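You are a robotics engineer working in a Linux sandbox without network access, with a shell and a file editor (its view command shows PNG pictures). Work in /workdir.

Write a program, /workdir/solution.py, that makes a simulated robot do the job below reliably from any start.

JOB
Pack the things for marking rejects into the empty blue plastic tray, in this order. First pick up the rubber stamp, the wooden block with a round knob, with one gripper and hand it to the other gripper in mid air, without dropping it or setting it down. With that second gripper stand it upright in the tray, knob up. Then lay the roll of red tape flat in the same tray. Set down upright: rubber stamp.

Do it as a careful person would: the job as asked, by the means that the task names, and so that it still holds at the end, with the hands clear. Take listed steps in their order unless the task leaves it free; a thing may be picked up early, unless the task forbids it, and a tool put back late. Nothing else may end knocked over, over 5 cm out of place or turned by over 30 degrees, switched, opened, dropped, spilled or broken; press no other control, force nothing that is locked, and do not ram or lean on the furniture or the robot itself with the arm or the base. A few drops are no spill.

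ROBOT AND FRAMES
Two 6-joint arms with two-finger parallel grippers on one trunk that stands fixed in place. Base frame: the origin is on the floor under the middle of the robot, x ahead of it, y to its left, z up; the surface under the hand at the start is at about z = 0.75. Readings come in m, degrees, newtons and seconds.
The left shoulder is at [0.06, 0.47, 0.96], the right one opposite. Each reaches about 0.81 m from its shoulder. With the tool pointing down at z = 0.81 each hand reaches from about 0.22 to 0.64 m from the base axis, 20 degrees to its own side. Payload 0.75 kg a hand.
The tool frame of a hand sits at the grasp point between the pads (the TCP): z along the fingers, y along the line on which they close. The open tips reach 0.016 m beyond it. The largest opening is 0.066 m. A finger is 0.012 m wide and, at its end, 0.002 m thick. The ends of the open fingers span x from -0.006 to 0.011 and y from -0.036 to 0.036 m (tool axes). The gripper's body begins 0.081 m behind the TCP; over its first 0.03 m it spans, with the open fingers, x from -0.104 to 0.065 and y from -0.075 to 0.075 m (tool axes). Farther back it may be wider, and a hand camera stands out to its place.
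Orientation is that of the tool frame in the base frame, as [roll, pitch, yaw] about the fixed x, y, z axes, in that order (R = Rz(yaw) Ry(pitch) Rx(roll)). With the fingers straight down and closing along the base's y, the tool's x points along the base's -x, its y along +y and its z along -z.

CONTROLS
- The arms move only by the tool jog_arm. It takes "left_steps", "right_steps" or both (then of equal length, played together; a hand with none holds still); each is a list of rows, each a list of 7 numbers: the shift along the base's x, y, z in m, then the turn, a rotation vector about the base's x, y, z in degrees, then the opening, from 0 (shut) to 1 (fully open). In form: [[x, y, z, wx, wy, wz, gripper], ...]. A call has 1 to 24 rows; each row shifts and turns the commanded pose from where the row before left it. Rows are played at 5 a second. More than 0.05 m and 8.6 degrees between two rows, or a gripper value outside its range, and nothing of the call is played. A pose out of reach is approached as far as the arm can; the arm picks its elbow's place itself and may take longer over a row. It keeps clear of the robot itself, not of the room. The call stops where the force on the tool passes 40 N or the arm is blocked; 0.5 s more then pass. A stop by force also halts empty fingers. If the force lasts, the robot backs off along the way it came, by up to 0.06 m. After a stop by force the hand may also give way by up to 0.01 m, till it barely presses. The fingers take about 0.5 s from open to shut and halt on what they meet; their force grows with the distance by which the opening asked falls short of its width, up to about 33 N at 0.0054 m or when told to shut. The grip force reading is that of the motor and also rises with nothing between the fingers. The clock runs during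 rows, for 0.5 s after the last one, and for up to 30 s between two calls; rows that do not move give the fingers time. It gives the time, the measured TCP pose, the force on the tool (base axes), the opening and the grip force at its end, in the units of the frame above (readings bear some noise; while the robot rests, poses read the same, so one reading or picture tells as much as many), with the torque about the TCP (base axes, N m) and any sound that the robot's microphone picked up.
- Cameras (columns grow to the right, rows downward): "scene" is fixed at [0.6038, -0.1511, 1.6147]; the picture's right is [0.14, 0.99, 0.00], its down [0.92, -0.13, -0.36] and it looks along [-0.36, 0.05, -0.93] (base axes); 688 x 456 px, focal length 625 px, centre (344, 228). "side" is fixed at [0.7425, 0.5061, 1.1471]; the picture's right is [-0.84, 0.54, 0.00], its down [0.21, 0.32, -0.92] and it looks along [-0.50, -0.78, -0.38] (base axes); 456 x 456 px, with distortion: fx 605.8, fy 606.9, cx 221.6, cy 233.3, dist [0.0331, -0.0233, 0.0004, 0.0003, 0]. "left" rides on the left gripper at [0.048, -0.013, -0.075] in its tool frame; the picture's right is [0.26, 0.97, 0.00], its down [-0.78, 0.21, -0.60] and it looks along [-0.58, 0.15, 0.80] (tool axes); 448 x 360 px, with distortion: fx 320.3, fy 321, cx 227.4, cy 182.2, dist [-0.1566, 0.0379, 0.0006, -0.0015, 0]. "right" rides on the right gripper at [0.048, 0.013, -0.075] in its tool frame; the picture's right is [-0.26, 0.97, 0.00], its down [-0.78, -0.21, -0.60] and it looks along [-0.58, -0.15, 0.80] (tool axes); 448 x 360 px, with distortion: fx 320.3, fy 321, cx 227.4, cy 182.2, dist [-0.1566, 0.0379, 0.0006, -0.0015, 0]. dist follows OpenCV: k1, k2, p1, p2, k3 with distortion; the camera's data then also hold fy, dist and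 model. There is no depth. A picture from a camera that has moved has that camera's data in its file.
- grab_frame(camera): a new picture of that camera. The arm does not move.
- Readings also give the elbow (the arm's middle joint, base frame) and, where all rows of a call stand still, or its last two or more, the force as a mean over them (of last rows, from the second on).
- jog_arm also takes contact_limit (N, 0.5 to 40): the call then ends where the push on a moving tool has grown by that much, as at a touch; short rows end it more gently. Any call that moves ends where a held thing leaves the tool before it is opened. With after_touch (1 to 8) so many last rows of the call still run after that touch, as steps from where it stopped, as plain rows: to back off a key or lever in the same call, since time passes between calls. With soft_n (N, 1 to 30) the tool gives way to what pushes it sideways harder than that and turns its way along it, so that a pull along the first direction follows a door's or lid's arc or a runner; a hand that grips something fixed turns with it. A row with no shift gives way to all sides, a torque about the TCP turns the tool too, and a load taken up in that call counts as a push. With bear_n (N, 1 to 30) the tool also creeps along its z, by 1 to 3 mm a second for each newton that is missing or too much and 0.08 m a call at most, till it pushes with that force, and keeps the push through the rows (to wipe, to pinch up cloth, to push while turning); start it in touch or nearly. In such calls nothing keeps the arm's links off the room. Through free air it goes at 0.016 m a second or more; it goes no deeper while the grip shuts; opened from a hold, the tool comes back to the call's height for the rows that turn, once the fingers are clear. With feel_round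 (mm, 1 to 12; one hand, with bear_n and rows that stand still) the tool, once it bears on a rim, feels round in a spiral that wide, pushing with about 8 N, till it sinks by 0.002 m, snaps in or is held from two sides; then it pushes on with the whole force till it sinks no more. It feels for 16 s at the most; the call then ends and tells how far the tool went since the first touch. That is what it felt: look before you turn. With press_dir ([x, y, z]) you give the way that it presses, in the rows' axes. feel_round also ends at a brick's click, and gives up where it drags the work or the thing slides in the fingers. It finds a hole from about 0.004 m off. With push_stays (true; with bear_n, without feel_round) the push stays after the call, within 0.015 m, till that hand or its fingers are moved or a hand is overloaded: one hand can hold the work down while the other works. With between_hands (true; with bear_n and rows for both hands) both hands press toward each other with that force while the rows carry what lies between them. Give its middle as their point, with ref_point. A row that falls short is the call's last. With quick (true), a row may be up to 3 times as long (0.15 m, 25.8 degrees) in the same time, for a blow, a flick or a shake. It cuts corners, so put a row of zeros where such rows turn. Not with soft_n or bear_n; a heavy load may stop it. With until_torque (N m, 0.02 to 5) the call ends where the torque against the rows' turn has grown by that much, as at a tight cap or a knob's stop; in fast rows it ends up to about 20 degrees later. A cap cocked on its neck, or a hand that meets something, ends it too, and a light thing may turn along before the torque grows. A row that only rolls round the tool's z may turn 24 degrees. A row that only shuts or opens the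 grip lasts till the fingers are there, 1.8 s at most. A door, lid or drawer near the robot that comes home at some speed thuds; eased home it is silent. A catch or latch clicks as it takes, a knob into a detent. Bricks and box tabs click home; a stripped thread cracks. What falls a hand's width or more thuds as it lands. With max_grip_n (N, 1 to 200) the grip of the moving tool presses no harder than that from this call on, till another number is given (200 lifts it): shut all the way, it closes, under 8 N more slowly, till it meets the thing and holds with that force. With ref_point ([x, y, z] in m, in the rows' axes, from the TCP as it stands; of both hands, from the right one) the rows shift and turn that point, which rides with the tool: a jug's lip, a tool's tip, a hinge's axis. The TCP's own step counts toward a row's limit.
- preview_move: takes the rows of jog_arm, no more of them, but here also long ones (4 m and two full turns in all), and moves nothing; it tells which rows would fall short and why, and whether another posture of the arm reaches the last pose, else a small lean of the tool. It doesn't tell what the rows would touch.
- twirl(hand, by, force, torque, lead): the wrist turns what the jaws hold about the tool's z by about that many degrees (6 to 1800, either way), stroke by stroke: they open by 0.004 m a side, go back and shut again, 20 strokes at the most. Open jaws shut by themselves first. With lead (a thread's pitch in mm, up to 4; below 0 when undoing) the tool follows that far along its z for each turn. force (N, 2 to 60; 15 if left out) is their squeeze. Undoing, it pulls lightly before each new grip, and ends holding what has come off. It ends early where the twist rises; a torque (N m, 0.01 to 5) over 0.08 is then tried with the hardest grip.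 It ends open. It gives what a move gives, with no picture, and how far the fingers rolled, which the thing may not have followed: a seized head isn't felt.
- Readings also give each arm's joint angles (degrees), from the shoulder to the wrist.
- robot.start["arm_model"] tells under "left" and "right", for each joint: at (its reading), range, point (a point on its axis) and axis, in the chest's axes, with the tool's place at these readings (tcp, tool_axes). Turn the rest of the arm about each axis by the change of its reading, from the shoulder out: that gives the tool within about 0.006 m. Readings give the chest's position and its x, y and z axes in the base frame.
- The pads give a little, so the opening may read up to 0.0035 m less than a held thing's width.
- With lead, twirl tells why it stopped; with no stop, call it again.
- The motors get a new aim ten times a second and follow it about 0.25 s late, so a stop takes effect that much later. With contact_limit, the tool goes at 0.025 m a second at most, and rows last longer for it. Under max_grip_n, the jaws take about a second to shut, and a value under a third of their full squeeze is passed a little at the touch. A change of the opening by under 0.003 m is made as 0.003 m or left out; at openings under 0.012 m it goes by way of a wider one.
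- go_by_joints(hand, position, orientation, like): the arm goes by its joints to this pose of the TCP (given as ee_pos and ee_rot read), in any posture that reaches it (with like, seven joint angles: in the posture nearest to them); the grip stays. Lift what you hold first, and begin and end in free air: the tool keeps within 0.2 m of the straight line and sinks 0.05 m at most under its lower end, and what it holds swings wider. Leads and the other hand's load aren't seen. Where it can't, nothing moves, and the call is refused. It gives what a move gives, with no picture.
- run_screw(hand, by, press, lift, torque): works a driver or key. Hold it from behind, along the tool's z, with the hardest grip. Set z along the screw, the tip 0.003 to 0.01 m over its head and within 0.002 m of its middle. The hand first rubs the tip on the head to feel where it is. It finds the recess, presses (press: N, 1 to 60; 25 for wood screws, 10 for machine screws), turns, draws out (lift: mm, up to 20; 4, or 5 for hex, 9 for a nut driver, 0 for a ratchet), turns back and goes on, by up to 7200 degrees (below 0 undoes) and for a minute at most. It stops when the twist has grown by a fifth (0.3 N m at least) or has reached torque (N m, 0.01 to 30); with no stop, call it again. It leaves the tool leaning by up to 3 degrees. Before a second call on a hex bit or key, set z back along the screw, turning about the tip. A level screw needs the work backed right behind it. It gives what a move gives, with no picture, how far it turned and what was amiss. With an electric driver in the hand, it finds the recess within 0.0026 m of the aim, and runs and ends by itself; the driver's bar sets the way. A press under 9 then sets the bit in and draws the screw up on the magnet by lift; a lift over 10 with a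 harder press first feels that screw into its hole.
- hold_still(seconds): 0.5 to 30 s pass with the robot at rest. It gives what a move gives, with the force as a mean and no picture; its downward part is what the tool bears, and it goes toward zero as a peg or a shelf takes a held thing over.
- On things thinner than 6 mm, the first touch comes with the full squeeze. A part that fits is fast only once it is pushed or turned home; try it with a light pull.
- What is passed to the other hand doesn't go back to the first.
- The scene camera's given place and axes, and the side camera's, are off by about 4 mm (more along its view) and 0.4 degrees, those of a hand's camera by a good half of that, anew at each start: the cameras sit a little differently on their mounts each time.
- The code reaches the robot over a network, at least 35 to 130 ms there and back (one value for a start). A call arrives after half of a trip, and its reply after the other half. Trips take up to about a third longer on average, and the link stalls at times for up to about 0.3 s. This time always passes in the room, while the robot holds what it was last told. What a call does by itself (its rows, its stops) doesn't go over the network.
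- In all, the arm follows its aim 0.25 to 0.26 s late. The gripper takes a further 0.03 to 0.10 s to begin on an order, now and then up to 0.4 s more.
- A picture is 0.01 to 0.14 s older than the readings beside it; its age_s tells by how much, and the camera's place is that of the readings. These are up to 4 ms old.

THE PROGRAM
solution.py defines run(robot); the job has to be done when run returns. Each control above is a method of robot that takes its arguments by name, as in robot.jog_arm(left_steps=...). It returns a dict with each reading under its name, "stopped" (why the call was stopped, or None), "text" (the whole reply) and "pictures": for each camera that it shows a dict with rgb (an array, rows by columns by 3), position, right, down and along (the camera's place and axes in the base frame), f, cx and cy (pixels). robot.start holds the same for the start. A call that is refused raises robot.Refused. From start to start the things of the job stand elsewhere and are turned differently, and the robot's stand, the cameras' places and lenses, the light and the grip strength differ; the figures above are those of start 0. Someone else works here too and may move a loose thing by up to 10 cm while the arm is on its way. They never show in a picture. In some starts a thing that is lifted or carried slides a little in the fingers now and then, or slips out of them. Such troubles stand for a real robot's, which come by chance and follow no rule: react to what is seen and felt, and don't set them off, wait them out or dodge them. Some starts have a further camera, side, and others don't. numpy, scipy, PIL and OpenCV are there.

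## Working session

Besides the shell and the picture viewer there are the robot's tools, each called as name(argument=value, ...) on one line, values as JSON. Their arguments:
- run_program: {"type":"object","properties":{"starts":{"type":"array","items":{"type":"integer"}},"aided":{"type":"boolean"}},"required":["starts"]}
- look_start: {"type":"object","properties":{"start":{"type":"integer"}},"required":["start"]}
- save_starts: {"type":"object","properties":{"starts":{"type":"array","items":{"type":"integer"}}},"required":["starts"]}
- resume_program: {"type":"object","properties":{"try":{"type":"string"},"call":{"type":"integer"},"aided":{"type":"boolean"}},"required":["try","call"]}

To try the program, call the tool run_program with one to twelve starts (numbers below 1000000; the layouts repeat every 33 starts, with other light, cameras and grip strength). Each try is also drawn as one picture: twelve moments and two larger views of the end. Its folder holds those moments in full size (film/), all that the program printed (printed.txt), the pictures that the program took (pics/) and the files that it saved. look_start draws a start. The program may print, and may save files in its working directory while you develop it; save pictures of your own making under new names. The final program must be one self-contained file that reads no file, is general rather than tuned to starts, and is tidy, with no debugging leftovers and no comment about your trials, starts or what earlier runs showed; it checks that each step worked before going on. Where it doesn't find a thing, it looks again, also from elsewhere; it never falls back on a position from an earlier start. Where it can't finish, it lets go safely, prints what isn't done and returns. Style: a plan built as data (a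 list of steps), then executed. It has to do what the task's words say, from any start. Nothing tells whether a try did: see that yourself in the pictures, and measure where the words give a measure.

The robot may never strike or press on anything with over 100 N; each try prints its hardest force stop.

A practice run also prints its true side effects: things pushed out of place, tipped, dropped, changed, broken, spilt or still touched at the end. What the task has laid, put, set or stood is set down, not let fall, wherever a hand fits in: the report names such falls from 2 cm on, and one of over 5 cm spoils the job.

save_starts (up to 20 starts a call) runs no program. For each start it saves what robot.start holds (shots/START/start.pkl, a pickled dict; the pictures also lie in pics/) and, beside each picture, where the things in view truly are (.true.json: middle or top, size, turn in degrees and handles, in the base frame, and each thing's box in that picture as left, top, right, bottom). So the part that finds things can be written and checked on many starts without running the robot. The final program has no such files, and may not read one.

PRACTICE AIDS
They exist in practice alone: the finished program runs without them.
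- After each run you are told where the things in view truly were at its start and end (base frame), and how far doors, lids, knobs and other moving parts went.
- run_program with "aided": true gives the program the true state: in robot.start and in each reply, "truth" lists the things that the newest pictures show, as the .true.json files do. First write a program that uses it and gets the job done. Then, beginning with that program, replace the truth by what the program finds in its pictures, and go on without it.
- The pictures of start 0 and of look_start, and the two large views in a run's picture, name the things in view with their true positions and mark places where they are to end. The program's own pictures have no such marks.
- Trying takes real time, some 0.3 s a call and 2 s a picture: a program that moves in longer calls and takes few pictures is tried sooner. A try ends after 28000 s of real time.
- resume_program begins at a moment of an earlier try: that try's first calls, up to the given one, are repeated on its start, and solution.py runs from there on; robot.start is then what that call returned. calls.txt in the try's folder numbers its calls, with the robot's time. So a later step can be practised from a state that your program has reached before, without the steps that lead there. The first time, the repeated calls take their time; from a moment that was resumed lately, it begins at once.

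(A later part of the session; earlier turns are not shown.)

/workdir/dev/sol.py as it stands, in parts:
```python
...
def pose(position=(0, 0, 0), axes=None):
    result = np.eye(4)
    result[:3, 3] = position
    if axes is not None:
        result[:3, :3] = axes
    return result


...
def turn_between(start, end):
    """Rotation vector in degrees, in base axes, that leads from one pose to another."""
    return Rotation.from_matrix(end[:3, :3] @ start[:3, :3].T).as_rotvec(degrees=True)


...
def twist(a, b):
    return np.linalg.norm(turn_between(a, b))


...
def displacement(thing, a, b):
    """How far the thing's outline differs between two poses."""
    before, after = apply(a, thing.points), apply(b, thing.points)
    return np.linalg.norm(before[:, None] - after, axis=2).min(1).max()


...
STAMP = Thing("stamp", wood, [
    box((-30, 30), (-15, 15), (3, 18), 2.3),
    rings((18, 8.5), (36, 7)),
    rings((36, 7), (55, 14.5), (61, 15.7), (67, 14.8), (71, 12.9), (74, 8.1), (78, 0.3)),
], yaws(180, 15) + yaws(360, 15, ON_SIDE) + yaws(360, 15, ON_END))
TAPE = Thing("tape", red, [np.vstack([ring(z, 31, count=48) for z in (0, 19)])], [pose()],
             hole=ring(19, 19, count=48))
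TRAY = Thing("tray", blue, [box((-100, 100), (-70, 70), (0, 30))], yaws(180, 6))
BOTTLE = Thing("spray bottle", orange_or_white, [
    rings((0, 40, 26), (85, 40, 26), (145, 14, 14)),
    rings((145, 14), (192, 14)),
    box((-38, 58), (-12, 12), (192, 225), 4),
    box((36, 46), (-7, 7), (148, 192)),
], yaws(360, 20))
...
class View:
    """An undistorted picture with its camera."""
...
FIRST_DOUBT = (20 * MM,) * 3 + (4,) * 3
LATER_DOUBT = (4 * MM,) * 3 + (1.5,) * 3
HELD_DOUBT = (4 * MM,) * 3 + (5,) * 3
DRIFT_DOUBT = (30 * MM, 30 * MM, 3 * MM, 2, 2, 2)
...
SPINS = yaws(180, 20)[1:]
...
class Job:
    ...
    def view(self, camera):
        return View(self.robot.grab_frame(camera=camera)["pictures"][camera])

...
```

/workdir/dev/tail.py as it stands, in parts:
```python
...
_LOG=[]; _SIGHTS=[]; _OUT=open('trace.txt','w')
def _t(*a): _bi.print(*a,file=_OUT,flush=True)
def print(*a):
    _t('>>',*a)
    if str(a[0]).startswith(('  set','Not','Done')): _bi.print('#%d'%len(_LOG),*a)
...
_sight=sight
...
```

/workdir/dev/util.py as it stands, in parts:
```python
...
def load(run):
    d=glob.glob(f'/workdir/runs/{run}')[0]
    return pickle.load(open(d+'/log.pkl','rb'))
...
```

```bash
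cd /workdir/dev; ls; cat build.sh; echo ----; cat tail.py; echo ----; cat t_fake.py; echo ----; cat util.py; echo ----; cat ed.py
```

```text
a.png
b.png
build.sh
col.py
ed.py
force.npy
m0.png
m18.png
m27.png
m9.png
mont.py
mont2.py
p1.txt
p2.txt
probe_lib.py
prof.py
rect.py
rect2.py
scene100.txt
show.py
sol.py
t_apart.py
t_bench.py
t_col.py
t_cover.py
t_dbg.py
t_fake.py
t_force.py
t_hand.py
t_lag.py
t_mask.py
t_plan.py
t_re.py
t_resight.py
t_scene.py
t_shape.py
t_slide.py
t_tau.py
t_tray.py
t_view.py
t_watch.py
t_woodcol.py
t_zoom.py
tab.py
tail.py
tips.py
util.py
#!/bin/bash
# build.sh [tail]  -> dev/sol.py (library) and solution.py (with optional dev tail)
cd /workdir; cat src/[a-z]_*.py > dev/sol.py
if [ "$1" = lib ]; then exit; fi
if [ -n "$1" ]; then cp dev/sol.py solution.py; else grep -v "# DEV$" dev/sol.py > solution.py; fi
if [ -n "$1" ]; then cat dev/$1 >> solution.py; fi
----


# ---- dev instrumentation
import pickle as _pk, traceback as _tb, sys as _sys, time as _tm, builtins as _bi
_LOG=[]; _SIGHTS=[]; _OUT=open('trace.txt','w')
def _t(*a): _bi.print(*a,file=_OUT,flush=True)
def print(*a):
    _t('>>',*a)
    if str(a[0]).startswith(('  set','Not','Done')): _bi.print('#%d'%len(_LOG),*a)
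class _Proxy:
    def __init__(s,r): s._r=r; s.start=r.start; s.Refused=r.Refused; s.n=0
    def __getattr__(s,name):
        f=getattr(s._r,name)
        def g(**k):
            r=f(**k); s.n+=1; _LOG.append((name,k,{a:b for a,b in r.items()}))
            if name=='jog_arm':
                h='left' if 'left_steps' in k else 'right'; rows=np.array(k[h+'_steps'])
                extra=[l for l in r['text'].split('\n') if l.split(':')[0].strip() not in _KEYS and 'mean force' not in l and 'joints allow' not in l and 'stops so far' not in l and l.strip()]
                _t('   #%d %s n%d d%s w%s g%.2f -> %s F%s op%.1f %s'%(s.n,h[0],len(rows),np.round(rows[:,:3].sum(0)*1e3).astype(int),np.round(rows[:,3:6].sum(0)).astype(int),rows[-1,6],np.round(np.array(r[h+'_ee_pos'])*1e3,1),np.round(r[h+'_ft_force']).astype(int),r[h+'_opening']*1e3,r['stopped'] or ''), *extra)
                if extra: _bi.print('#%d'%s.n,*[e[:150] for e in extra])
            return r
        return g
_KEYS={'clock','chest position','chest axes'}|{h+'_'+k for h in ('left','right') for k in ('ee_pos','ee_rot','ft_force','torque','opening','grip_force','joint angles','elbow','mean force')}
_sight=sight
def sight(view,thing,guesses,*a,**k):
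    f=_sight(view,thing,guesses,*a,**k)
    g=min(guesses,key=lambda q:gap(q,f.pose)+1e-3*twist(q,f.pose),default=pose()) if len(guesses)>7 or not guesses else guesses[0]
    tr=[t for t in _LOG[-1][2].get('truth',[]) if t['name'].split()[-1]==thing.name.split()[-1]] if _LOG else []
    _t('  SEE %d %s %s @%s d%s w%s c%.2f e%.2f s%.2f'%(len(_SIGHTS),_LOG[view.call][1].get('camera'),thing.name,np.round(f.pose[:3,3]*1e3).astype(int),np.round((f.pose[:3,3]-g[:3,3])*1e3,1),np.round(turn_between(g,f.pose),1),f.colour,f.edges,f.shown),*[(t['centre'],t.get('yaw'),t.get('tilt'),t.get('foot_top_z')) for t in tr])
    _SIGHTS.append(dict(call=getattr(view,'call',None),thing=thing.name,pose=f.pose,guesses=guesses,args=a,kw=k,q=(f.colour,f.edges,f.shown)))
    return f
_View=View
class View(_View):
    def __init__(s,p):
        super().__init__(p); s.call=len(_LOG)-1
_run=run
def run(robot):
    t0=_tm.time()
    try: _run(_Proxy(robot))
    except Exception: _tb.print_exc(file=_sys.stdout)
    finally:
        _pk.dump((_LOG,_SIGHTS,dict(robot.start)),open('log.pkl','wb'))
----
# kinematic dry run on true layouts: t_fake.py 'range(..)' [seed]
from util import *
import sol, sys, time, builtins
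from sol import *
def P(T,n,dy=0): t=T[n]; return flat(*t['centre'][:2],t['yaw']+dy)
class Fake:
    class Refused(Exception): pass
    def __init__(s,n,rng=None,events=None):
        s.start=shot(n); T=truth(n); s.T=T
        s.things={STAMP:P(T,'rubber stamp'),TAPE:P(T,'insulating tape'),TRAY:P(T,'finished goods tray',90),BOTTLE:shifted(P(T,'flux cleaner spray',180),(-.006,-.006,0))}
        s.tool={h:rd(s.start,h) for h in ('left','right')}; s.op={h:.066 for h in s.tool}; s.hold={h:None for h in s.tool}
        s.arm={h:ArmModel(s.start['arm_model'][h],np.array(s.start['chest position'])) for h in s.tool}
        s.worst={}; s.step=''; s.rows=0; s.events=events
    def reply(s):
        r={'stopped':None}
        for h in s.tool:
            r[h+'_ee_pos']=s.tool[h][:3,3].copy(); r[h+'_ee_rot']=Rotation.from_matrix(s.tool[h][:3,:3]).as_euler('xyz',degrees=True); r[h+'_opening']=s.op[h]
        return r
    def note(s,k,v,sign=1):
        if k not in s.worst or sign*v>sign*s.worst[k][0]: s.worst[k]=(v,s.step)
    def hold_still(s,seconds): return s.reply()
    def grab_frame(s,camera): return {'pictures':{camera:camera}}
    def jog_arm(s,**k):
        (key,rows),=k.items(); h=key[:-6]; o='left' if h=='right' else 'right'
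        for r in np.array(rows):
            s.rows+=1
            assert np.linalg.norm(r[:3])<=.05 and np.linalg.norm(r[3:6])<=8.6,r
            t=pose(s.tool[h][:3,3]+r[:3],turn(r[3:6])@s.tool[h][:3,:3])
            if r[6]>0: s.op[h]=r[6]*.066; 
            if r[6]>0 and s.hold[h]:
                th=s.hold[h][0]; s.hold[h]=None
                if not s.hold[o]:
                    w=s.things[th]; m=apply(w,(0,0,0)); s.things[th]=flat(m[0],m[1],heading_of(w[:3,0]))
            if r[6]==0 and not s.hold[h]:
                s.op[h]=0
                for th,w in ((STAMP,.028),(TAPE,.014)):
                    if solid(th).clearance(s.things[th],t[None,:3,3])<.006: s.hold[h]=(th,inverse(t)@s.things[th]); s.op[h]=w
            if s.hold[h]:
                th,held=s.hold[h]; low=apply(t@held,th.points)[:,2].min()
                if low<.7495 and r[2]<0: t=shifted(t,(.7495-low)*UP)
                s.things[th]=t@held
            s.tool[h]=t
            s.note('strain',s.arm[h].strain(t)); s.note(h[0]+'reach',1e3*s.arm[h].spare_reach(t),-1)
            for th in s.things:
                if s.hold[h] and s.hold[h][0] is th: continue
                pts=apply(s.things[th],solid(th).points)
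                c=s.arm[h].clearance(t,round(s.op[h],3),pts)
                if s.hold[h]: c=min(c,solid(s.hold[h][0]).clearance(s.things[s.hold[h][0]],pts))
                if th in (BOTTLE,TRAY) or (np.linalg.norm(r[:3])>.012): s.note(th.name[-6:],c*1e3,-1)
            s.note('hands',1e3*s.arm[h].clearance(t,round(s.op[h],3),apply(s.tool[o],gripper(round(s.op[o],3)).points)),-1)
            if s.events: s.events(s,h)
        return s.reply()
def dry(n,prepare=None,events=None,verbose=False):
    f=Fake(n,events=events)
    if prepare: prepare(f)
    bench=_Bench(_View(f.start['pictures']['scene']),{}); 
    bench.clutter=np.vstack([apply(flat(*f.T[k]['centre'][:2],f.T[k].get('yaw',-135)),skin([box((-a,a),(-b,b),(0,33))],.012)) for k,a,b in (('scouring sponge',45,30),('ink pad',40,40)) if k in f.T]); bench.clutter=bench.clutter[bench.clutter[:,2]>.782]
    sol.View=lambda p:p; sol.Bench=lambda v,p:bench; sol.floor_marks=lambda v,t:NO_POINTS
    sol.sight=lambda v,th,g,*a,**k:Sighting(min((f.things[th]@flat(0,0,y,0) for y in (range(0,360,2) if th is TAPE else (0,180))),key=lambda w:twist(w,g[0])),1,1,1); sol.search_bench=lambda v,th:Sighting(f.things[th].copy(),1,1,1)
    out=[]
    def pr(*a):
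        t=' '.join(map(str,a))
        if verbose: builtins.print(t)
        if t.startswith('cost'): out.append(t[5:])
        elif t.startswith(('  set','Not')): out.append(t[:70])
        elif not t.startswith(('touch','spot')): f.step=''.join(w[0] for w in t.split()[:4])
    sol.print=pr
    t0=time.time(); sol.run(f)
    builtins.print('%2d'%n,' '.join(out),'|',' '.join('%s %.0f(%s)'%(k,*v) for k,v in f.worst.items()),'rows',f.rows,'%.0fs'%(time.time()-t0),flush=True)
    return f
_View,_Bench=sol.View,sol.Bench
if __name__=='__main__':
    for n in eval(sys.argv[1]): dry(n)
----
import pickle,cv2,numpy as np,json,glob
def grid(ims,n,path,size=None):
    if size: ims=[cv2.resize(i,size,interpolation=cv2.INTER_CUBIC) for i in ims]
    h=max(i.shape[0] for i in ims); w=max(i.shape[1] for i in ims)
    ims=[cv2.copyMakeBorder(i,0,h-i.shape[0],0,w-i.shape[1],0) for i in ims]
    while len(ims)%n: ims.append(np.zeros_like(ims[0]))
    cv2.imwrite(path,np.vstack([np.hstack(ims[i:i+n]) for i in range(0,len(ims),n)]))
def bgr(p): return np.ascontiguousarray(p['rgb'][:,:,::-1])
def shot(s): return pickle.load(open(f'/workdir/shots/{s}/start.pkl','rb'))
def truth(s):
    T={}
    for f in glob.glob(f'/workdir/shots/{s}/pics/*.true.json'):
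        for t in json.load(open(f))['things']: T[t['name']]=t
    return T
def axes(p): return np.array([p['right'],p['down'],p['along']])
def proj(p,X):
    c=(np.atleast_2d(X)-p['position'])@axes(p).T
    x,y=c[:,0]/c[:,2],c[:,1]/c[:,2]
    k=p.get('dist',np.zeros(5)); r2=x*x+y*y; g=1+k[0]*r2+k[1]*r2**2+k[4]*r2**3
    return np.column_stack([p['f']*(x*g+2*k[2]*x*y+k[3]*(r2+2*x*x))+p['cx'],p.get('fy',p['f'])*(y*g+k[2]*(r2+2*y*y)+2*k[3]*x*y)+p['cy']])
def rays(p,uv):
    K=np.array([[p['f'],0,p['cx']],[0,p.get('fy',p['f']),p['cy']],[0,0,1]])
    n=cv2.undistortPoints(np.asarray(uv,float).reshape(-1,1,2),K,np.asarray(p.get('dist',np.zeros(5)),float)).reshape(-1,2)
    return np.column_stack([n,np.ones(len(n))])@np.linalg.inv(axes(p)).T
def overlay(view,items,scale=1):
    import sol
    im=np.ascontiguousarray((np.clip(view.rgb*view.inside[...,None],0,1)**0.8*255).astype(np.uint8)[:,:,::-1])
    if scale!=1: im=cv2.resize(im,None,fx=scale,fy=scale,interpolation=cv2.INTER_CUBIC)
    for th,P,*c in items:
        px=view.project(sol.contour(view,th,P)[0])
        for u in (px+0.5)*scale-0.5:
            x,y=np.round(u).astype(int)
            if 0<=x<im.shape[1] and 0<=y<im.shape[0]: im[y,x]=c[0] if c else (255,255,0)
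    return im
NAMES={'stamp':'rubber stamp','tape':'insulating tape','tray':'finished goods tray','spray bottle':'flux cleaner spray'}

def rd(r,h):
    import sol
    return sol.pose(r[h+'_ee_pos'],sol.Rotation.from_euler('xyz',r[h+'_ee_rot'],degrees=True).as_matrix())
def load(run):
    d=glob.glob(f'/workdir/runs/{run}')[0]
    return pickle.load(open(d+'/log.pkl','rb'))
def readings(L,call):
    for n,k,r in L[call::-1]:
        if 'left_ee_pos' in r: return r
----
def sub(f,a,b):
    s=open('/workdir/src/'+f).read(); assert s.count(a)==1,(f,a,s.count(a)); open('/workdir/src/'+f,'w').write(s.replace(a,b))
def cut(f,a,z,b):
    s=open('/workdir/src/'+f).read(); assert s.count(a)==1,(f,a); i=s.index(a); j=s.index(z,i); open('/workdir/src/'+f,'w').write(s[:i]+b+s[j:])
```

```bash
cd /workdir/dev; cat t_resight.py; echo ----; cat t_re.py; echo ----; cat show.py; echo ---; cat t_watch.py; ls ../runs
```

```text
from util import *
import sol,sys
from sol import *
TH={t.name:t for t in (STAMP,TAPE,TRAY,BOTTLE)}
stats={}
for d in sorted(sum((glob.glob('/workdir/runs/'+g) for g in sys.argv[1:]),[])):
    run=d.split('/')[-1]; L,S,st=load(run); views={}
    for i,s in enumerate(S):
        cam,p=list(L[s['call']][2]['pictures'].items())[0]
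        if s['call'] not in views: views={s['call']:View(p)}
        v=views[s['call']]; th=TH[s['thing']]; search=len(s['guesses'])>7 or s['args'][0]>.06
        if search and i>4 and i%3 and th is not TRAY: continue
        f=search_bench(v,th) if search else sight(v,th,s['guesses'],*s['args'],**s['kw'])
        kind=(cam if cam in('scene','side') else 'hand',th.name,'search' if search else 'held' if len(s['guesses'])==7 or cam=='scene' else 'close')
        dd=displacement(th,f.pose,s['pose'])*1e3
        stats.setdefault(kind,[]).append((f.colour,f.edges,s['q'][0],s['q'][1]))
        if dd>3 and th is not BOTTLE and (kind[0]!='hand' or not search): print(run,i,*kind,'d%.0f'%dd,'old %.2f %.2f new %.2f %.2f s%.2f'%(*s['q'][:2],f.colour,f.edges,f.shown),'from guess %.0f'%(1e3*displacement(th,f.pose,s['guesses'][0])) if not search else '')
np.set_printoptions(precision=2,suppress=True,linewidth=200)
for k in sorted(stats):
    a=np.array(stats[k]); print(k,len(a),'c',np.percentile(a[:,0],[0,5,50]),'e',np.percentile(a[:,1],[0,5,50]),'old c',np.percentile(a[:,2],[0,5,50]),'e',np.percentile(a[:,3],[0,5,50]))
----
from util import *
import sol,sys
from sol import *
TH={t.name:t for t in (STAMP,TAPE,TRAY,BOTTLE)}
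out=[]
for run,i in eval(sys.argv[1]):
    L,S,st=load(run); s=S[i]; cam,p=list(L[s['call']][2]['pictures'].items())[0]; v=View(p); th=TH[s['thing']]
    search=len(s['guesses'])>7 or s['args'][0]>.06
    f=search_bench(v,th) if search else sight(v,th,s['guesses'],*s['args'],**s['kw'])
    im=overlay(v,[(th,f.pose)],2); c=(v.project(apply(f.pose,th.middle))*2).astype(int); c=np.clip(c,240,np.array(im.shape[1::-1])-240)
    im=np.ascontiguousarray(im[c[1]-240:c[1]+240,c[0]-240:c[0]+240]); cv2.putText(im,'%s %d %.2f %.2f %.2f'%(run,i,f.colour,f.edges,f.shown),(5,20),0,.6,(0,255,255),2); out.append(im)
grid(out,4,'a.png')
----
# show.py run [first last] : overlays of sightings
from util import *
import sol,sys
d=glob.glob(f"/workdir/runs/{sys.argv[1]}")[0]
L,S,st=pickle.load(open(d+'/log.pkl','rb'))
TH={t.name:t for t in (sol.STAMP,sol.TAPE,sol.TRAY,sol.BOTTLE)}
idx=eval(sys.argv[2]) if len(sys.argv)>2 else range(len(S))
out=[]
for i in idx:
    s=S[i]; p=list(L[s['call']][2]['pictures'].values())[0]; v=sol.View(p)
    im=overlay(v,[(TH[s['thing']],s['pose'])])[16:-16,16:-16]
    if im.shape[1]>480: im=cv2.resize(im,(480,int(480*im.shape[0]/im.shape[1])),interpolation=cv2.INTER_AREA)
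    im=np.ascontiguousarray(im[:392]); cv2.putText(im,'%d %s %.2f %.2f %.2f'%(i,s['thing'],*s['q']),(5,20),0,.6,(0,255,255),2); out.append(im)
grid(out,4,'/workdir/dev/a.png')
---
from util import *
import sol,sys
from sol import *
from multiprocessing import Pool
def one(d):
    L,S,st=pickle.load(open(d,'rb')); out=[]; ref=None
    for i,(n,k,r) in enumerate(L):
        if n=='grab_frame' and k['camera']=='scene':
            rr=readings(L,i) or st
            near=ref is not None and min(np.linalg.norm(np.array(rr[h+'_ee_pos'])-ref[:3,3]) for h in('left','right'))<.15
            if ref is None or near:
                f=search_bench(View(r['pictures']['scene']),TRAY)
                if ref is None: ref=f.pose
                else: out.append('%.0f(%.2f %.2f %.2f)'%(displacement(TRAY,ref,f.pose)*1e3,f.colour,f.edges,f.shown))
    return d.split('/')[-2]+' '+' '.join(out).replace('0.','.')
with Pool(2) as p:
    for t in p.imap(one,[d for pat in sys.argv[1:] for d in sorted(glob.glob(f'/workdir/runs/{pat}/log.pkl'))]): print(t)
003_start1
004_start1
005_start1
006_start1
007_start0
007_start2
007_start28
007_start4
008_start0
008_start10
008_start11
008_start12
008_start13
008_start14
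008_start3
008_start5
008_start6
008_start7
008_start8
008_start9
012_start15
012_start16
012_start17
012_start18
012_start19
012_start20
012_start21
012_start22
012_start23
012_start24
012_start25
012_start26
014_start1001
014_start123456
014_start27
014_start29
014_start30
014_start31
014_start31415
014_start32
014_start52
014_start654321
014_start76
014_start999999
```

```bash
cd /workdir/dev; python3 - <<'E'
s=open('tail.py').read()
i=s.index('_sight=sight'); j=s.index('_View=View')
s=s[:i]+'''_sight=sight; _search=search_bench
def _seen(view,thing,g,f,kind,a,k):
    tr=[t for t in _LOG[-1][2].get('truth',[]) if t['name'].split()[-1]==thing.name.split()[-1]] if _LOG else []
    _t('  SEE %d %s %s %s @%s d%s w%s c%.2f e%.2f s%.2f'%(len(_SIGHTS),kind,_LOG[view.call][1].get('camera'),thing.name,np.round(f.pose[:3,3]*1e3).astype(int),np.round((f.pose[:3,3]-g[:3,3])*1e3,1),np.round(turn_between(g,f.pose),1),f.colour,f.edges,f.shown),*[(t['centre'],t.get('yaw'),t.get('tilt'),t.get('foot_top_z')) for t in tr])
    _SIGHTS.append(dict(call=getattr(view,'call',None),thing=thing.name,pose=f.pose,kind=kind,expected=g,args=a,kw=k,q=(f.colour,f.edges,f.shown)))
    return f
def sight(view,thing,expected,*a,**k):
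    return _seen(view,thing,expected,_sight(view,thing,expected,*a,**k),'sight',a,k)
def search_bench(view,thing,last=None):
    f=_search(view,thing,last)
    return _seen(view,thing,pose(f.pose[:3,3]) if last is None else last,f,'search',(last,),{})
'''+s[j:]
open('tail.py','w').write(s)
s=open('t_fake.py').read()
s=s.replace("key=lambda w:twist(w,g[0])),1,1,1); sol.search_bench=lambda v,th:Sighting","key=lambda w:twist(w,g)),1,1,1); sol.search_bench=lambda v,th,last=None:Sighting")
open('t_fake.py','w').write(s)
E
cat > t_resight.py <<'E'
# replays logged sightings (old or new log format) through the present vision
from util import *
import sol,sys
from sol import *
from multiprocessing import Pool
TH={t.name:t for t in (STAMP,TAPE,TRAY,BOTTLE)}
def redo(L,s,v):
    cam=list(L[s['call']][2]['pictures'])[0]; th=TH[s['thing']]
    if 'kind' in s:
        if s['kind']=='search': return 'search',s['expected'],search_bench(v,th,*s['args'])
        kind='drift' if cam=='scene' else 'held' if s['args'][1]==HELD_DOUBT else 'first' if s['args'][0]>.03 else 'later'
        return kind,s['expected'],sight(v,th,s['expected'],*s['args'],**s['kw'])
    g=s['guesses']
    if len(g)>7 or s['args'][0]>.06: return 'search',s['pose'],search_bench(v,th)
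    e=g[0]; spins=[e@q for q in SPINS]
    if cam=='scene': return 'drift',e,sight(v,th,e,.04,DRIFT_DOUBT,on_level=True)
    if len(g)==7: return 'held',e,sight(v,th,e,.01,HELD_DOUBT,g[1:]+spins)
    if s['args'][0]>.03: return 'first',e,sight(v,th,e,.05,FIRST_DOUBT,spins)
    return 'later',e,sight(v,th,e,.01,LATER_DOUBT)
def one(d):
    run=d.split('/')[-1]; L,S,st=load(run); views={}; out=[]; stats=[]
    for i,s in enumerate(S):
        if SKIP_SEARCH and ('kind' not in s and (len(s['guesses'])>7 or s['args'][0]>.06) or s.get('kind')=='search'): continue
        cam,p=list(L[s['call']][2]['pictures'].items())[0]
        if s['call'] not in views: views={s['call']:View(p)}
        v=views[s['call']]; th=TH[s['thing']]
        k,e,f=redo(L,s,v)
        kind=(cam if cam in('scene','side') else 'hand',th.name,k)
        dd=displacement(th,f.pose,s['pose'])*1e3
        stats.append((kind,(f.colour,f.edges,s['q'][0],s['q'][1],displacement(th,f.pose,e)*1e3)))
        if dd>2.5 and th is not BOTTLE: out.append(' '.join(map(str,[run,i,*kind,'d%.0f'%dd,'old %.2f %.2f new %.2f %.2f s%.2f'%(*s['q'][:2],f.colour,f.edges,f.shown),'from guess %.0f tw %.0f'%(1e3*displacement(th,f.pose,e),twist(f.pose,e))])))
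    return out,stats
SKIP_SEARCH='-s' in sys.argv
if __name__=='__main__':
    stats={}
    with Pool(2) as p:
        for out,st in p.imap(one,sorted(sum((glob.glob('/workdir/runs/'+g) for g in sys.argv[1:]),[]))):
            for o in out: print(o,flush=True)
            for k,v in st: stats.setdefault(k,[]).append(v)
    np.set_printoptions(precision=2,suppress=True,linewidth=200)
    for k in sorted(stats):
        a=np.array(stats[k]); print(k,len(a),'c',np.percentile(a[:,0],[0,5,50]),'e',np.percentile(a[:,1],[0,5,50]),'old c',np.percentile(a[:,2],[0,5,50]),'e',np.percentile(a[:,3],[0,5,50]),'disp',np.percentile(a[:,4],[50,95,100]))
E
./build.sh lib; export OMP_NUM_THREADS=1; time python3 t_resight.py -s '014*' '012*'
```

```text
014_start31415 18 hand stamp first d27 old 0.70 0.65 new 0.85 0.88 s0.53 from guess 30 tw 101
014_start31415 19 hand stamp first d28 old 0.63 0.67 new 0.74 0.92 s0.49 from guess 28 tw 101
014_start31415 22 hand stamp held d27 old 0.47 0.43 new 0.62 0.74 s0.53 from guess 28 tw 100
014_start31415 23 hand stamp held d27 old 0.47 0.46 new 0.62 0.74 s0.53 from guess 27 tw 98
014_start31415 24 hand stamp held d28 old 0.62 0.44 new 0.78 0.74 s0.52 from guess 27 tw 98
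014_start31415 25 hand stamp first d31 old 0.60 0.29 new 0.85 0.90 s0.84 from guess 30 tw 99
014_start31415 26 hand stamp held d28 old 0.62 0.44 new 0.77 0.72 s0.52 from guess 28 tw 99
014_start31415 27 hand stamp held d27 old 0.61 0.44 new 0.77 0.73 s0.52 from guess 28 tw 100
014_start31415 28 hand stamp first d27 old 0.50 0.38 new 0.82 0.90 s0.84 from guess 29 tw 99
014_start31415 32 hand stamp held d32 old 0.67 0.51 new 0.77 0.85 s0.40 from guess 39 tw 103
014_start31415 33 hand stamp held d30 old 0.65 0.53 new 0.77 0.84 s0.40 from guess 31 tw 104
014_start31415 34 hand stamp first d32 old 0.56 0.43 new 0.81 0.93 s0.82 from guess 36 tw 103
014_start31415 37 hand stamp held d30 old 0.65 0.53 new 0.77 0.82 s0.41 from guess 30 tw 104
014_start31415 38 hand stamp held d28 old 0.66 0.55 new 0.78 0.78 s0.41 from guess 30 tw 104
014_start31415 39 hand stamp first d27 old 0.58 0.39 new 0.85 0.94 s0.82 from guess 32 tw 102
014_start31415 41 hand stamp held d28 old 0.66 0.56 new 0.77 0.74 s0.41 from guess 28 tw 105
014_start31415 42 hand stamp held d28 old 0.45 0.55 new 0.44 0.65 s0.40 from guess 27 tw 102
014_start31415 43 hand stamp first d28 old 0.48 0.44 new 0.86 0.86 s0.84 from guess 28 tw 110
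('hand', 'stamp', 'first') 76 c [0.47 0.7  0.82] e [0.58 0.81 0.9 ] old c [0.47 0.57 0.81] e [0.29 0.44 0.89] disp [12.17 30.39 35.9 ]
('hand', 'stamp', 'held') 159 c [0.44 0.51 0.63] e [0.4  0.5  0.68] old c [0.45 0.49 0.63] e [0.4  0.46 0.66] disp [ 1.52 27.26 39.01]
('hand', 'stamp', 'later') 126 c [0.39 0.5  0.79] e [0.28 0.46 0.89] old c [0.39 0.49 0.79] e [0.27 0.46 0.89] disp [1.44 3.76 7.58]
('hand', 'tape', 'first') 48 c [0.   0.89 0.94] e [0.   0.66 0.78] old c [0.   0.89 0.94] e [0.   0.66 0.78] disp [ 5.07 14.43 18.94]
('hand', 'tape', 'held') 88 c [0.66 0.67 0.84] e [0.51 0.56 0.68] old c [0.66 0.67 0.84] e [0.51 0.56 0.68] disp [2.58 4.78 7.78]
('hand', 'tape', 'later') 44 c [0.82 0.87 0.92] e [0.61 0.63 0.78] old c [0.82 0.87 0.92] e [0.61 0.63 0.78] disp [0.94 2.4  2.64]
('scene', 'stamp', 'drift') 27 c [0.73 0.76 0.91] e [0.65 0.65 0.78] old c [0.73 0.76 0.91] e [0.65 0.65 0.78] disp [ 7.81 18.41 24.36]
('scene', 'tape', 'drift') 35 c [0.   0.   0.67] e [0.   0.   0.68] old c [0.   0.   0.67] e [0.   0.   0.68] disp [ 7.76 16.01 20.  ]
real	1m3.986s
user	1m59.396s
sys	0m1.412s
```

```bash
cd /workdir/dev; export OMP_NUM_THREADS=1; time python3 t_resight.py -s '008*' '007*' 2>&1 | tail -30; (python3 t_fake.py 'range(0,4)' > f1.txt 2>&1 & python3 t_fake.py 'range(4,8)' > f2.txt 2>&1; wait); cat f1.txt f2.txt
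```

```text
007_start2 41 scene tape drift d983 old 0.00 0.00 new 0.00 0.00 s0.00 from guess 0 tw 0
007_start4 22 scene stamp drift d990 old 0.00 0.00 new 0.00 0.52 s0.00 from guess 2 tw 0
008_start0 14 hand stamp held d15 old 0.73 0.62 new 0.65 0.81 s0.57 from guess 2 tw 1
008_start0 15 hand stamp held d4 old 0.73 0.62 new 0.74 0.68 s0.70 from guess 2 tw 2
008_start10 31 hand tape first d5 old 0.90 0.66 new 0.88 0.72 s0.77 from guess 10 tw 3
008_start13 31 hand tape first d5 old 0.94 0.68 new 0.91 0.71 s0.95 from guess 10 tw 2
008_start13 40 scene tape drift d959 old 0.00 0.00 new 0.00 0.06 s0.00 from guess 5 tw 0
008_start3 21 hand stamp held d36 old 0.51 0.47 new 0.47 0.58 s0.97 from guess 2 tw 1
008_start3 23 hand stamp held d17 old 0.64 0.50 new 0.52 0.49 s0.90 from guess 2 tw 2
008_start3 30 hand stamp held d25 old 0.51 0.34 new 0.49 0.50 s0.97 from guess 2 tw 2
008_start3 32 hand stamp held d33 old 0.49 0.44 new 0.49 0.49 s0.97 from guess 2 tw 1
008_start3 39 hand stamp held d13 old 0.55 0.30 new 0.49 0.52 s0.97 from guess 2 tw 0
008_start6 46 scene tape drift d931 old 0.00 0.00 new 0.00 0.57 s0.00 from guess 6 tw 0
008_start7 24 hand stamp held d3 old 0.51 0.37 new 0.45 0.53 s0.98 from guess 2 tw 0
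008_start8 15 hand stamp first d4 old 0.89 0.86 new 0.92 0.91 s0.92 from guess 7 tw 3
('hand', 'stamp', 'first') 47 c [0.68 0.71 0.82] e [0.74 0.77 0.91] old c [0.67 0.7  0.82] e [0.74 0.78 0.9 ] disp [ 9.38 23.91 30.4 ]
('hand', 'stamp', 'held') 112 c [0.45 0.48 0.65] e [0.49 0.52 0.69] old c [0.46 0.49 0.64] e [0.3  0.51 0.69] disp [ 1.67  4.58 45.18]
('hand', 'stamp', 'later') 77 c [0.61 0.64 0.8 ] e [0.7  0.79 0.9 ] old c [0.6  0.63 0.79] e [0.7  0.74 0.9 ] disp [1.69 4.11 5.65]
('hand', 'tape', 'first') 30 c [0.16 0.76 0.93] e [0.25 0.65 0.74] old c [0.12 0.76 0.93] e [0.22 0.65 0.73] disp [ 5.76 31.87 56.41]
('hand', 'tape', 'held') 62 c [0.59 0.63 0.81] e [0.47 0.49 0.66] old c [0.55 0.64 0.82] e [0.46 0.49 0.66] disp [2.21 4.59 6.85]
('hand', 'tape', 'later') 28 c [0.86 0.86 0.92] e [0.61 0.63 0.76] old c [0.86 0.86 0.91] e [0.61 0.62 0.75] disp [1.06 2.39 5.59]
('scene', 'stamp', 'drift') 18 c [0.   0.71 0.9 ] e [0.52 0.61 0.79] old c [0.   0.68 0.91] e [0.   0.52 0.79] disp [ 7.84 20.55 22.43]
('scene', 'tape', 'drift') 23 c [0.   0.   0.69] e [0.   0.11 0.76] old c [0.   0.   0.67] e [0.  0.  0.7] disp [ 8.88 15.57 16.53]
 0 0.8 0.2 0.4 0.7 0.5 | strain 0(ftto) lreach 43(ftto) tray 13(ltti) bottle 36(puts) hands 7(htst) stamp 30(stsi) tape 69(ltti) rreach 48(ltti) rows 405 18s
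 1 0.1 0.0 1.3 1.7 1.2 | strain 0(ltti) lreach 60(stsi) tray 12(ltti) bottle 48(putt) hands 14(htst) stamp 30(stsi) tape 23(puts) rreach 46(ltti) rows 383 25s
 2 1.4 0.0 0.7 1.1 0.6 | strain 0(ltti) lreach 66(stsi) tray 11(ltti) bottle 19(puts) hands 5(htst) stamp 30(stsi) tape 63(ltti) rreach 42(ltti) rows 367 33s
 3 0.9 0.1 0.4 0.6 0.5 | strain 0(ltti) lreach 57(stsi) tray 13(ltti) bottle 22(puts) hands 7(htst) stamp 30(stsi) tape 60(puts) rreach 48(ltti) rows 375 21s
 4 0.7 0.2 0.9 0.3 0.2 | strain 1(ftto) lreach 18(ftto) tray 9(stsi) bottle 39(puts) hands 7(htst) stamp 5(htst) tape 71(ltti) rreach 60(ltti) rows 354 32s
 5 0.8 0.2 0.4 0.4 0.3 | strain 0(ftto) lreach 46(ftto) tray 14(ltti) bottle 19(puts) hands 7(htst) stamp 29(stsi) tape 69(ltti) rreach 52(ltti) rows 413 21s
 6 0.9 0.1 0.2 0.8 0.1 | strain 0(htst) lreach 56(stsi) tray 13(ltti) bottle 19(putt) hands 6(htst) stamp 30(stsi) tape 45(puts) rreach 80(ltti) rows 387 27s
 7 0.7 0.1 0.4 0.6 0.5 | strain 0(ftto) lreach 36(ftto) tray 13(ltti) bottle 31(puts) hands 7(htst) stamp 29(stsi) tape 69(ltti) rreach 48(ltti) rows 379 21s
real	0m40.705s
user	1m16.218s
sys	0m0.850s
```

```bash
cd /workdir/dev; ./build.sh tail.py; cp -r ../src ../src_v4; export OMP_NUM_THREADS=1; (python3 t_fake.py 'range(8,21)' > f1.txt 2>&1 & python3 t_fake.py 'range(21,33)' > f2.txt 2>&1; wait); cat f1.txt f2.txt
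```

```text
 8 0.7 0.2 0.3 0.3 0.3 | strain 0(puts) lreach 56(ftto) tray 14(ltti) bottle 41(puts) hands 7(htst) stamp 29(stsi) tape 42(puts) rreach 53(puts) rows 394 34s
 9 0.9 0.3 0.5 0.4 0.2 | strain 0(ftto) lreach 36(ftto) tray 9(stsi) bottle 28(puts) hands 7(htst) stamp 5(htst) tape 63(htst) rreach 49(ltti) rows 371 24s
10 0.3 0.2 1.6 2.0 1.5 | strain 1(ltti) lreach 75(stsi) tray 12(ltti) bottle 43(puts) hands 11(htst) stamp 30(stsi) tape 36(puts) rreach 32(ltti) rows 391 18s
11 0.2 0.1 0.3 0.3 0.2 | strain 0(stsi) lreach 67(stsi) tray 8(stsi) bottle 34(puts) hands 11(htst) stamp 29(stsi) tape 59(stsi) rreach 61(ltti) rows 366 21s
12 1.0 0.4 0.3 0.3 0.2 | strain 0(stsi) lreach 57(ftto) tray 14(puts) bottle 40(htst) hands 6(htst) stamp 30(stsi) tape 63(puts) rreach 63(ltti) rows 400 24s
13 0.6 0.3 0.2 0.6 0.1 | strain 0(ftto) lreach 31(ftto) tray 12(ltti) bottle 23(putt) hands 14(htst) stamp 30(stsi) tape 32(puts) rreach 55(ltti) rows 391 22s
14 0.5 0.0 0.6 1.1 0.6 | strain 0(ltti) lreach 52(ftto) tray 16(stsi) bottle 28(puts) hands 6(htst) stamp 30(stsi) tape 56(puts) rreach 33(ltti) rows 369 23s
15 0.8 0.2 1.6 1.9 1.4 | strain 0(ltti) lreach 44(stsi) tray 11(ltti) bottle 32(puts) hands 7(htst) stamp 30(stsi) tape 42(puts) rreach 36(ltti) rows 395 31s
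16 0.9 0.3 1.8 1.8 1.3 | strain 0(ltti) lreach 63(stsi) tray 7(stsi) bottle 33(puts) hands 7(htst) stamp 30(stsi) tape 33(puts) rreach 41(ltti) rows 404 28s
17 0.3 0.1 1.3 1.7 1.2 | strain 0(ltti) lreach 60(stsi) tray 12(ltti) bottle 28(puts) hands 10(htst) stamp 30(stsi) tape 31(puts) rreach 36(ltti) rows 388 21s
18 0.2 0.1 0.4 0.7 0.5 | strain 0(ltti) lreach 56(stsi) tray 13(ltti) bottle 20(puts) hands 11(htst) stamp 30(stsi) tape 69(ltti) rreach 47(ltti) rows 377 21s
19 0.2 0.1 0.4 0.6 0.4 | strain 0(ltti) lreach 57(ftto) tray 14(ltti) bottle 34(puts) hands 14(htst) stamp 30(stsi) tape 59(stsi) rreach 50(ltti) rows 376 34s
20 1.0 0.4 0.2 0.2 0.2 | strain 0(stsi) lreach 56(stsi) tray 14(ltti) bottle 27(ftto) hands 6(htst) stamp 29(stsi) tape 55(stsi) rreach 60(ltti) rows 403 22s
21 0.4 0.4 1.0 0.7 0.6 | strain 0(ftto) lreach 32(ftto) tray 10(stsi) bottle 47(ltti) hands 14(htst) stamp 3(htst) tape 70(ltti) rreach 40(ltti) rows 373 33s
22 0.7 0.0 0.4 0.7 0.6 | strain 0(ltti) lreach 79(stsi) tray 14(ltti) bottle 27(puts) hands 6(htst) stamp 29(stsi) tape 41(puts) rreach 40(ltti) rows 376 16s
23 0.6 0.0 0.2 0.2 0.1 | strain 0(htst) lreach 65(stsi) tray 15(ltti) bottle 31(puts) hands 6(htst) stamp 29(stsi) tape 66(puts) rreach 52(ltti) rows 363 31s
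24 1.1 0.1 0.2 0.2 0.2 | strain 0(htst) lreach 42(ftto) tray 14(ltti) bottle 22(puts) hands 6(htst) stamp 29(stsi) tape 59(stsi) rreach 60(ltti) rows 376 25s
25 0.2 0.1 0.4 0.7 0.6 | strain 0(ltti) lreach 43(ftto) tray 15(ltti) bottle 37(puts) hands 15(htst) stamp 29(stsi) tape 70(ltti) rreach 41(ltti) rows 385 21s
26 1.1 0.2 0.7 0.6 0.5 | strain 0(ltti) lreach 50(ftto) tray 8(stsi) bottle 24(puts) hands 6(htst) stamp 30(stsi) tape 70(ltti) rreach 44(ltti) rows 362 22s
27 0.4 0.0 1.3 1.7 1.2 | strain 0(ltti) lreach 60(stsi) tray 12(ltti) bottle 19(puts) hands 9(htst) stamp 29(stsi) tape 40(puts) rreach 46(ltti) rows 370 20s
28 0.1 0.1 2.8 3.2 3.1 | strain 1(ltti) lreach 86(stsi) tray 8(ltti) bottle 48(puts) hands 14(htst) stamp 30(stsi) tape 30(puts) rreach 24(ltti) rows 393 23s
29 0.9 0.0 0.5 0.8 0.7 | strain 0(ltti) lreach 71(stsi) tray 14(ltti) bottle 23(puts) hands 7(htst) stamp 29(stsi) tape 44(puts) rreach 34(ltti) rows 383 21s
30 0.8 0.2 0.8 1.3 0.7 | strain 0(ltti) lreach 65(stsi) tray 11(ltti) bottle 32(puts) hands 7(htst) stamp 30(stsi) tape 56(stsi) rreach 36(ltti) rows 403 30s
31 0.4 0.0 1.3 1.7 1.2 | strain 0(ltti) lreach 60(stsi) tray 12(ltti) bottle 28(puts) hands 9(htst) stamp 30(stsi) tape 24(puts) rreach 47(ltti) rows 368 28s
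32 0.6 0.3 0.4 0.2 0.2 | strain 1(ftto) lreach 31(ftto) tray 13(stsi) bottle 25(puts) hands 14(htst) stamp 30(stsi) tape 67(puts) rreach 54(ltti) rows 383 32s
```

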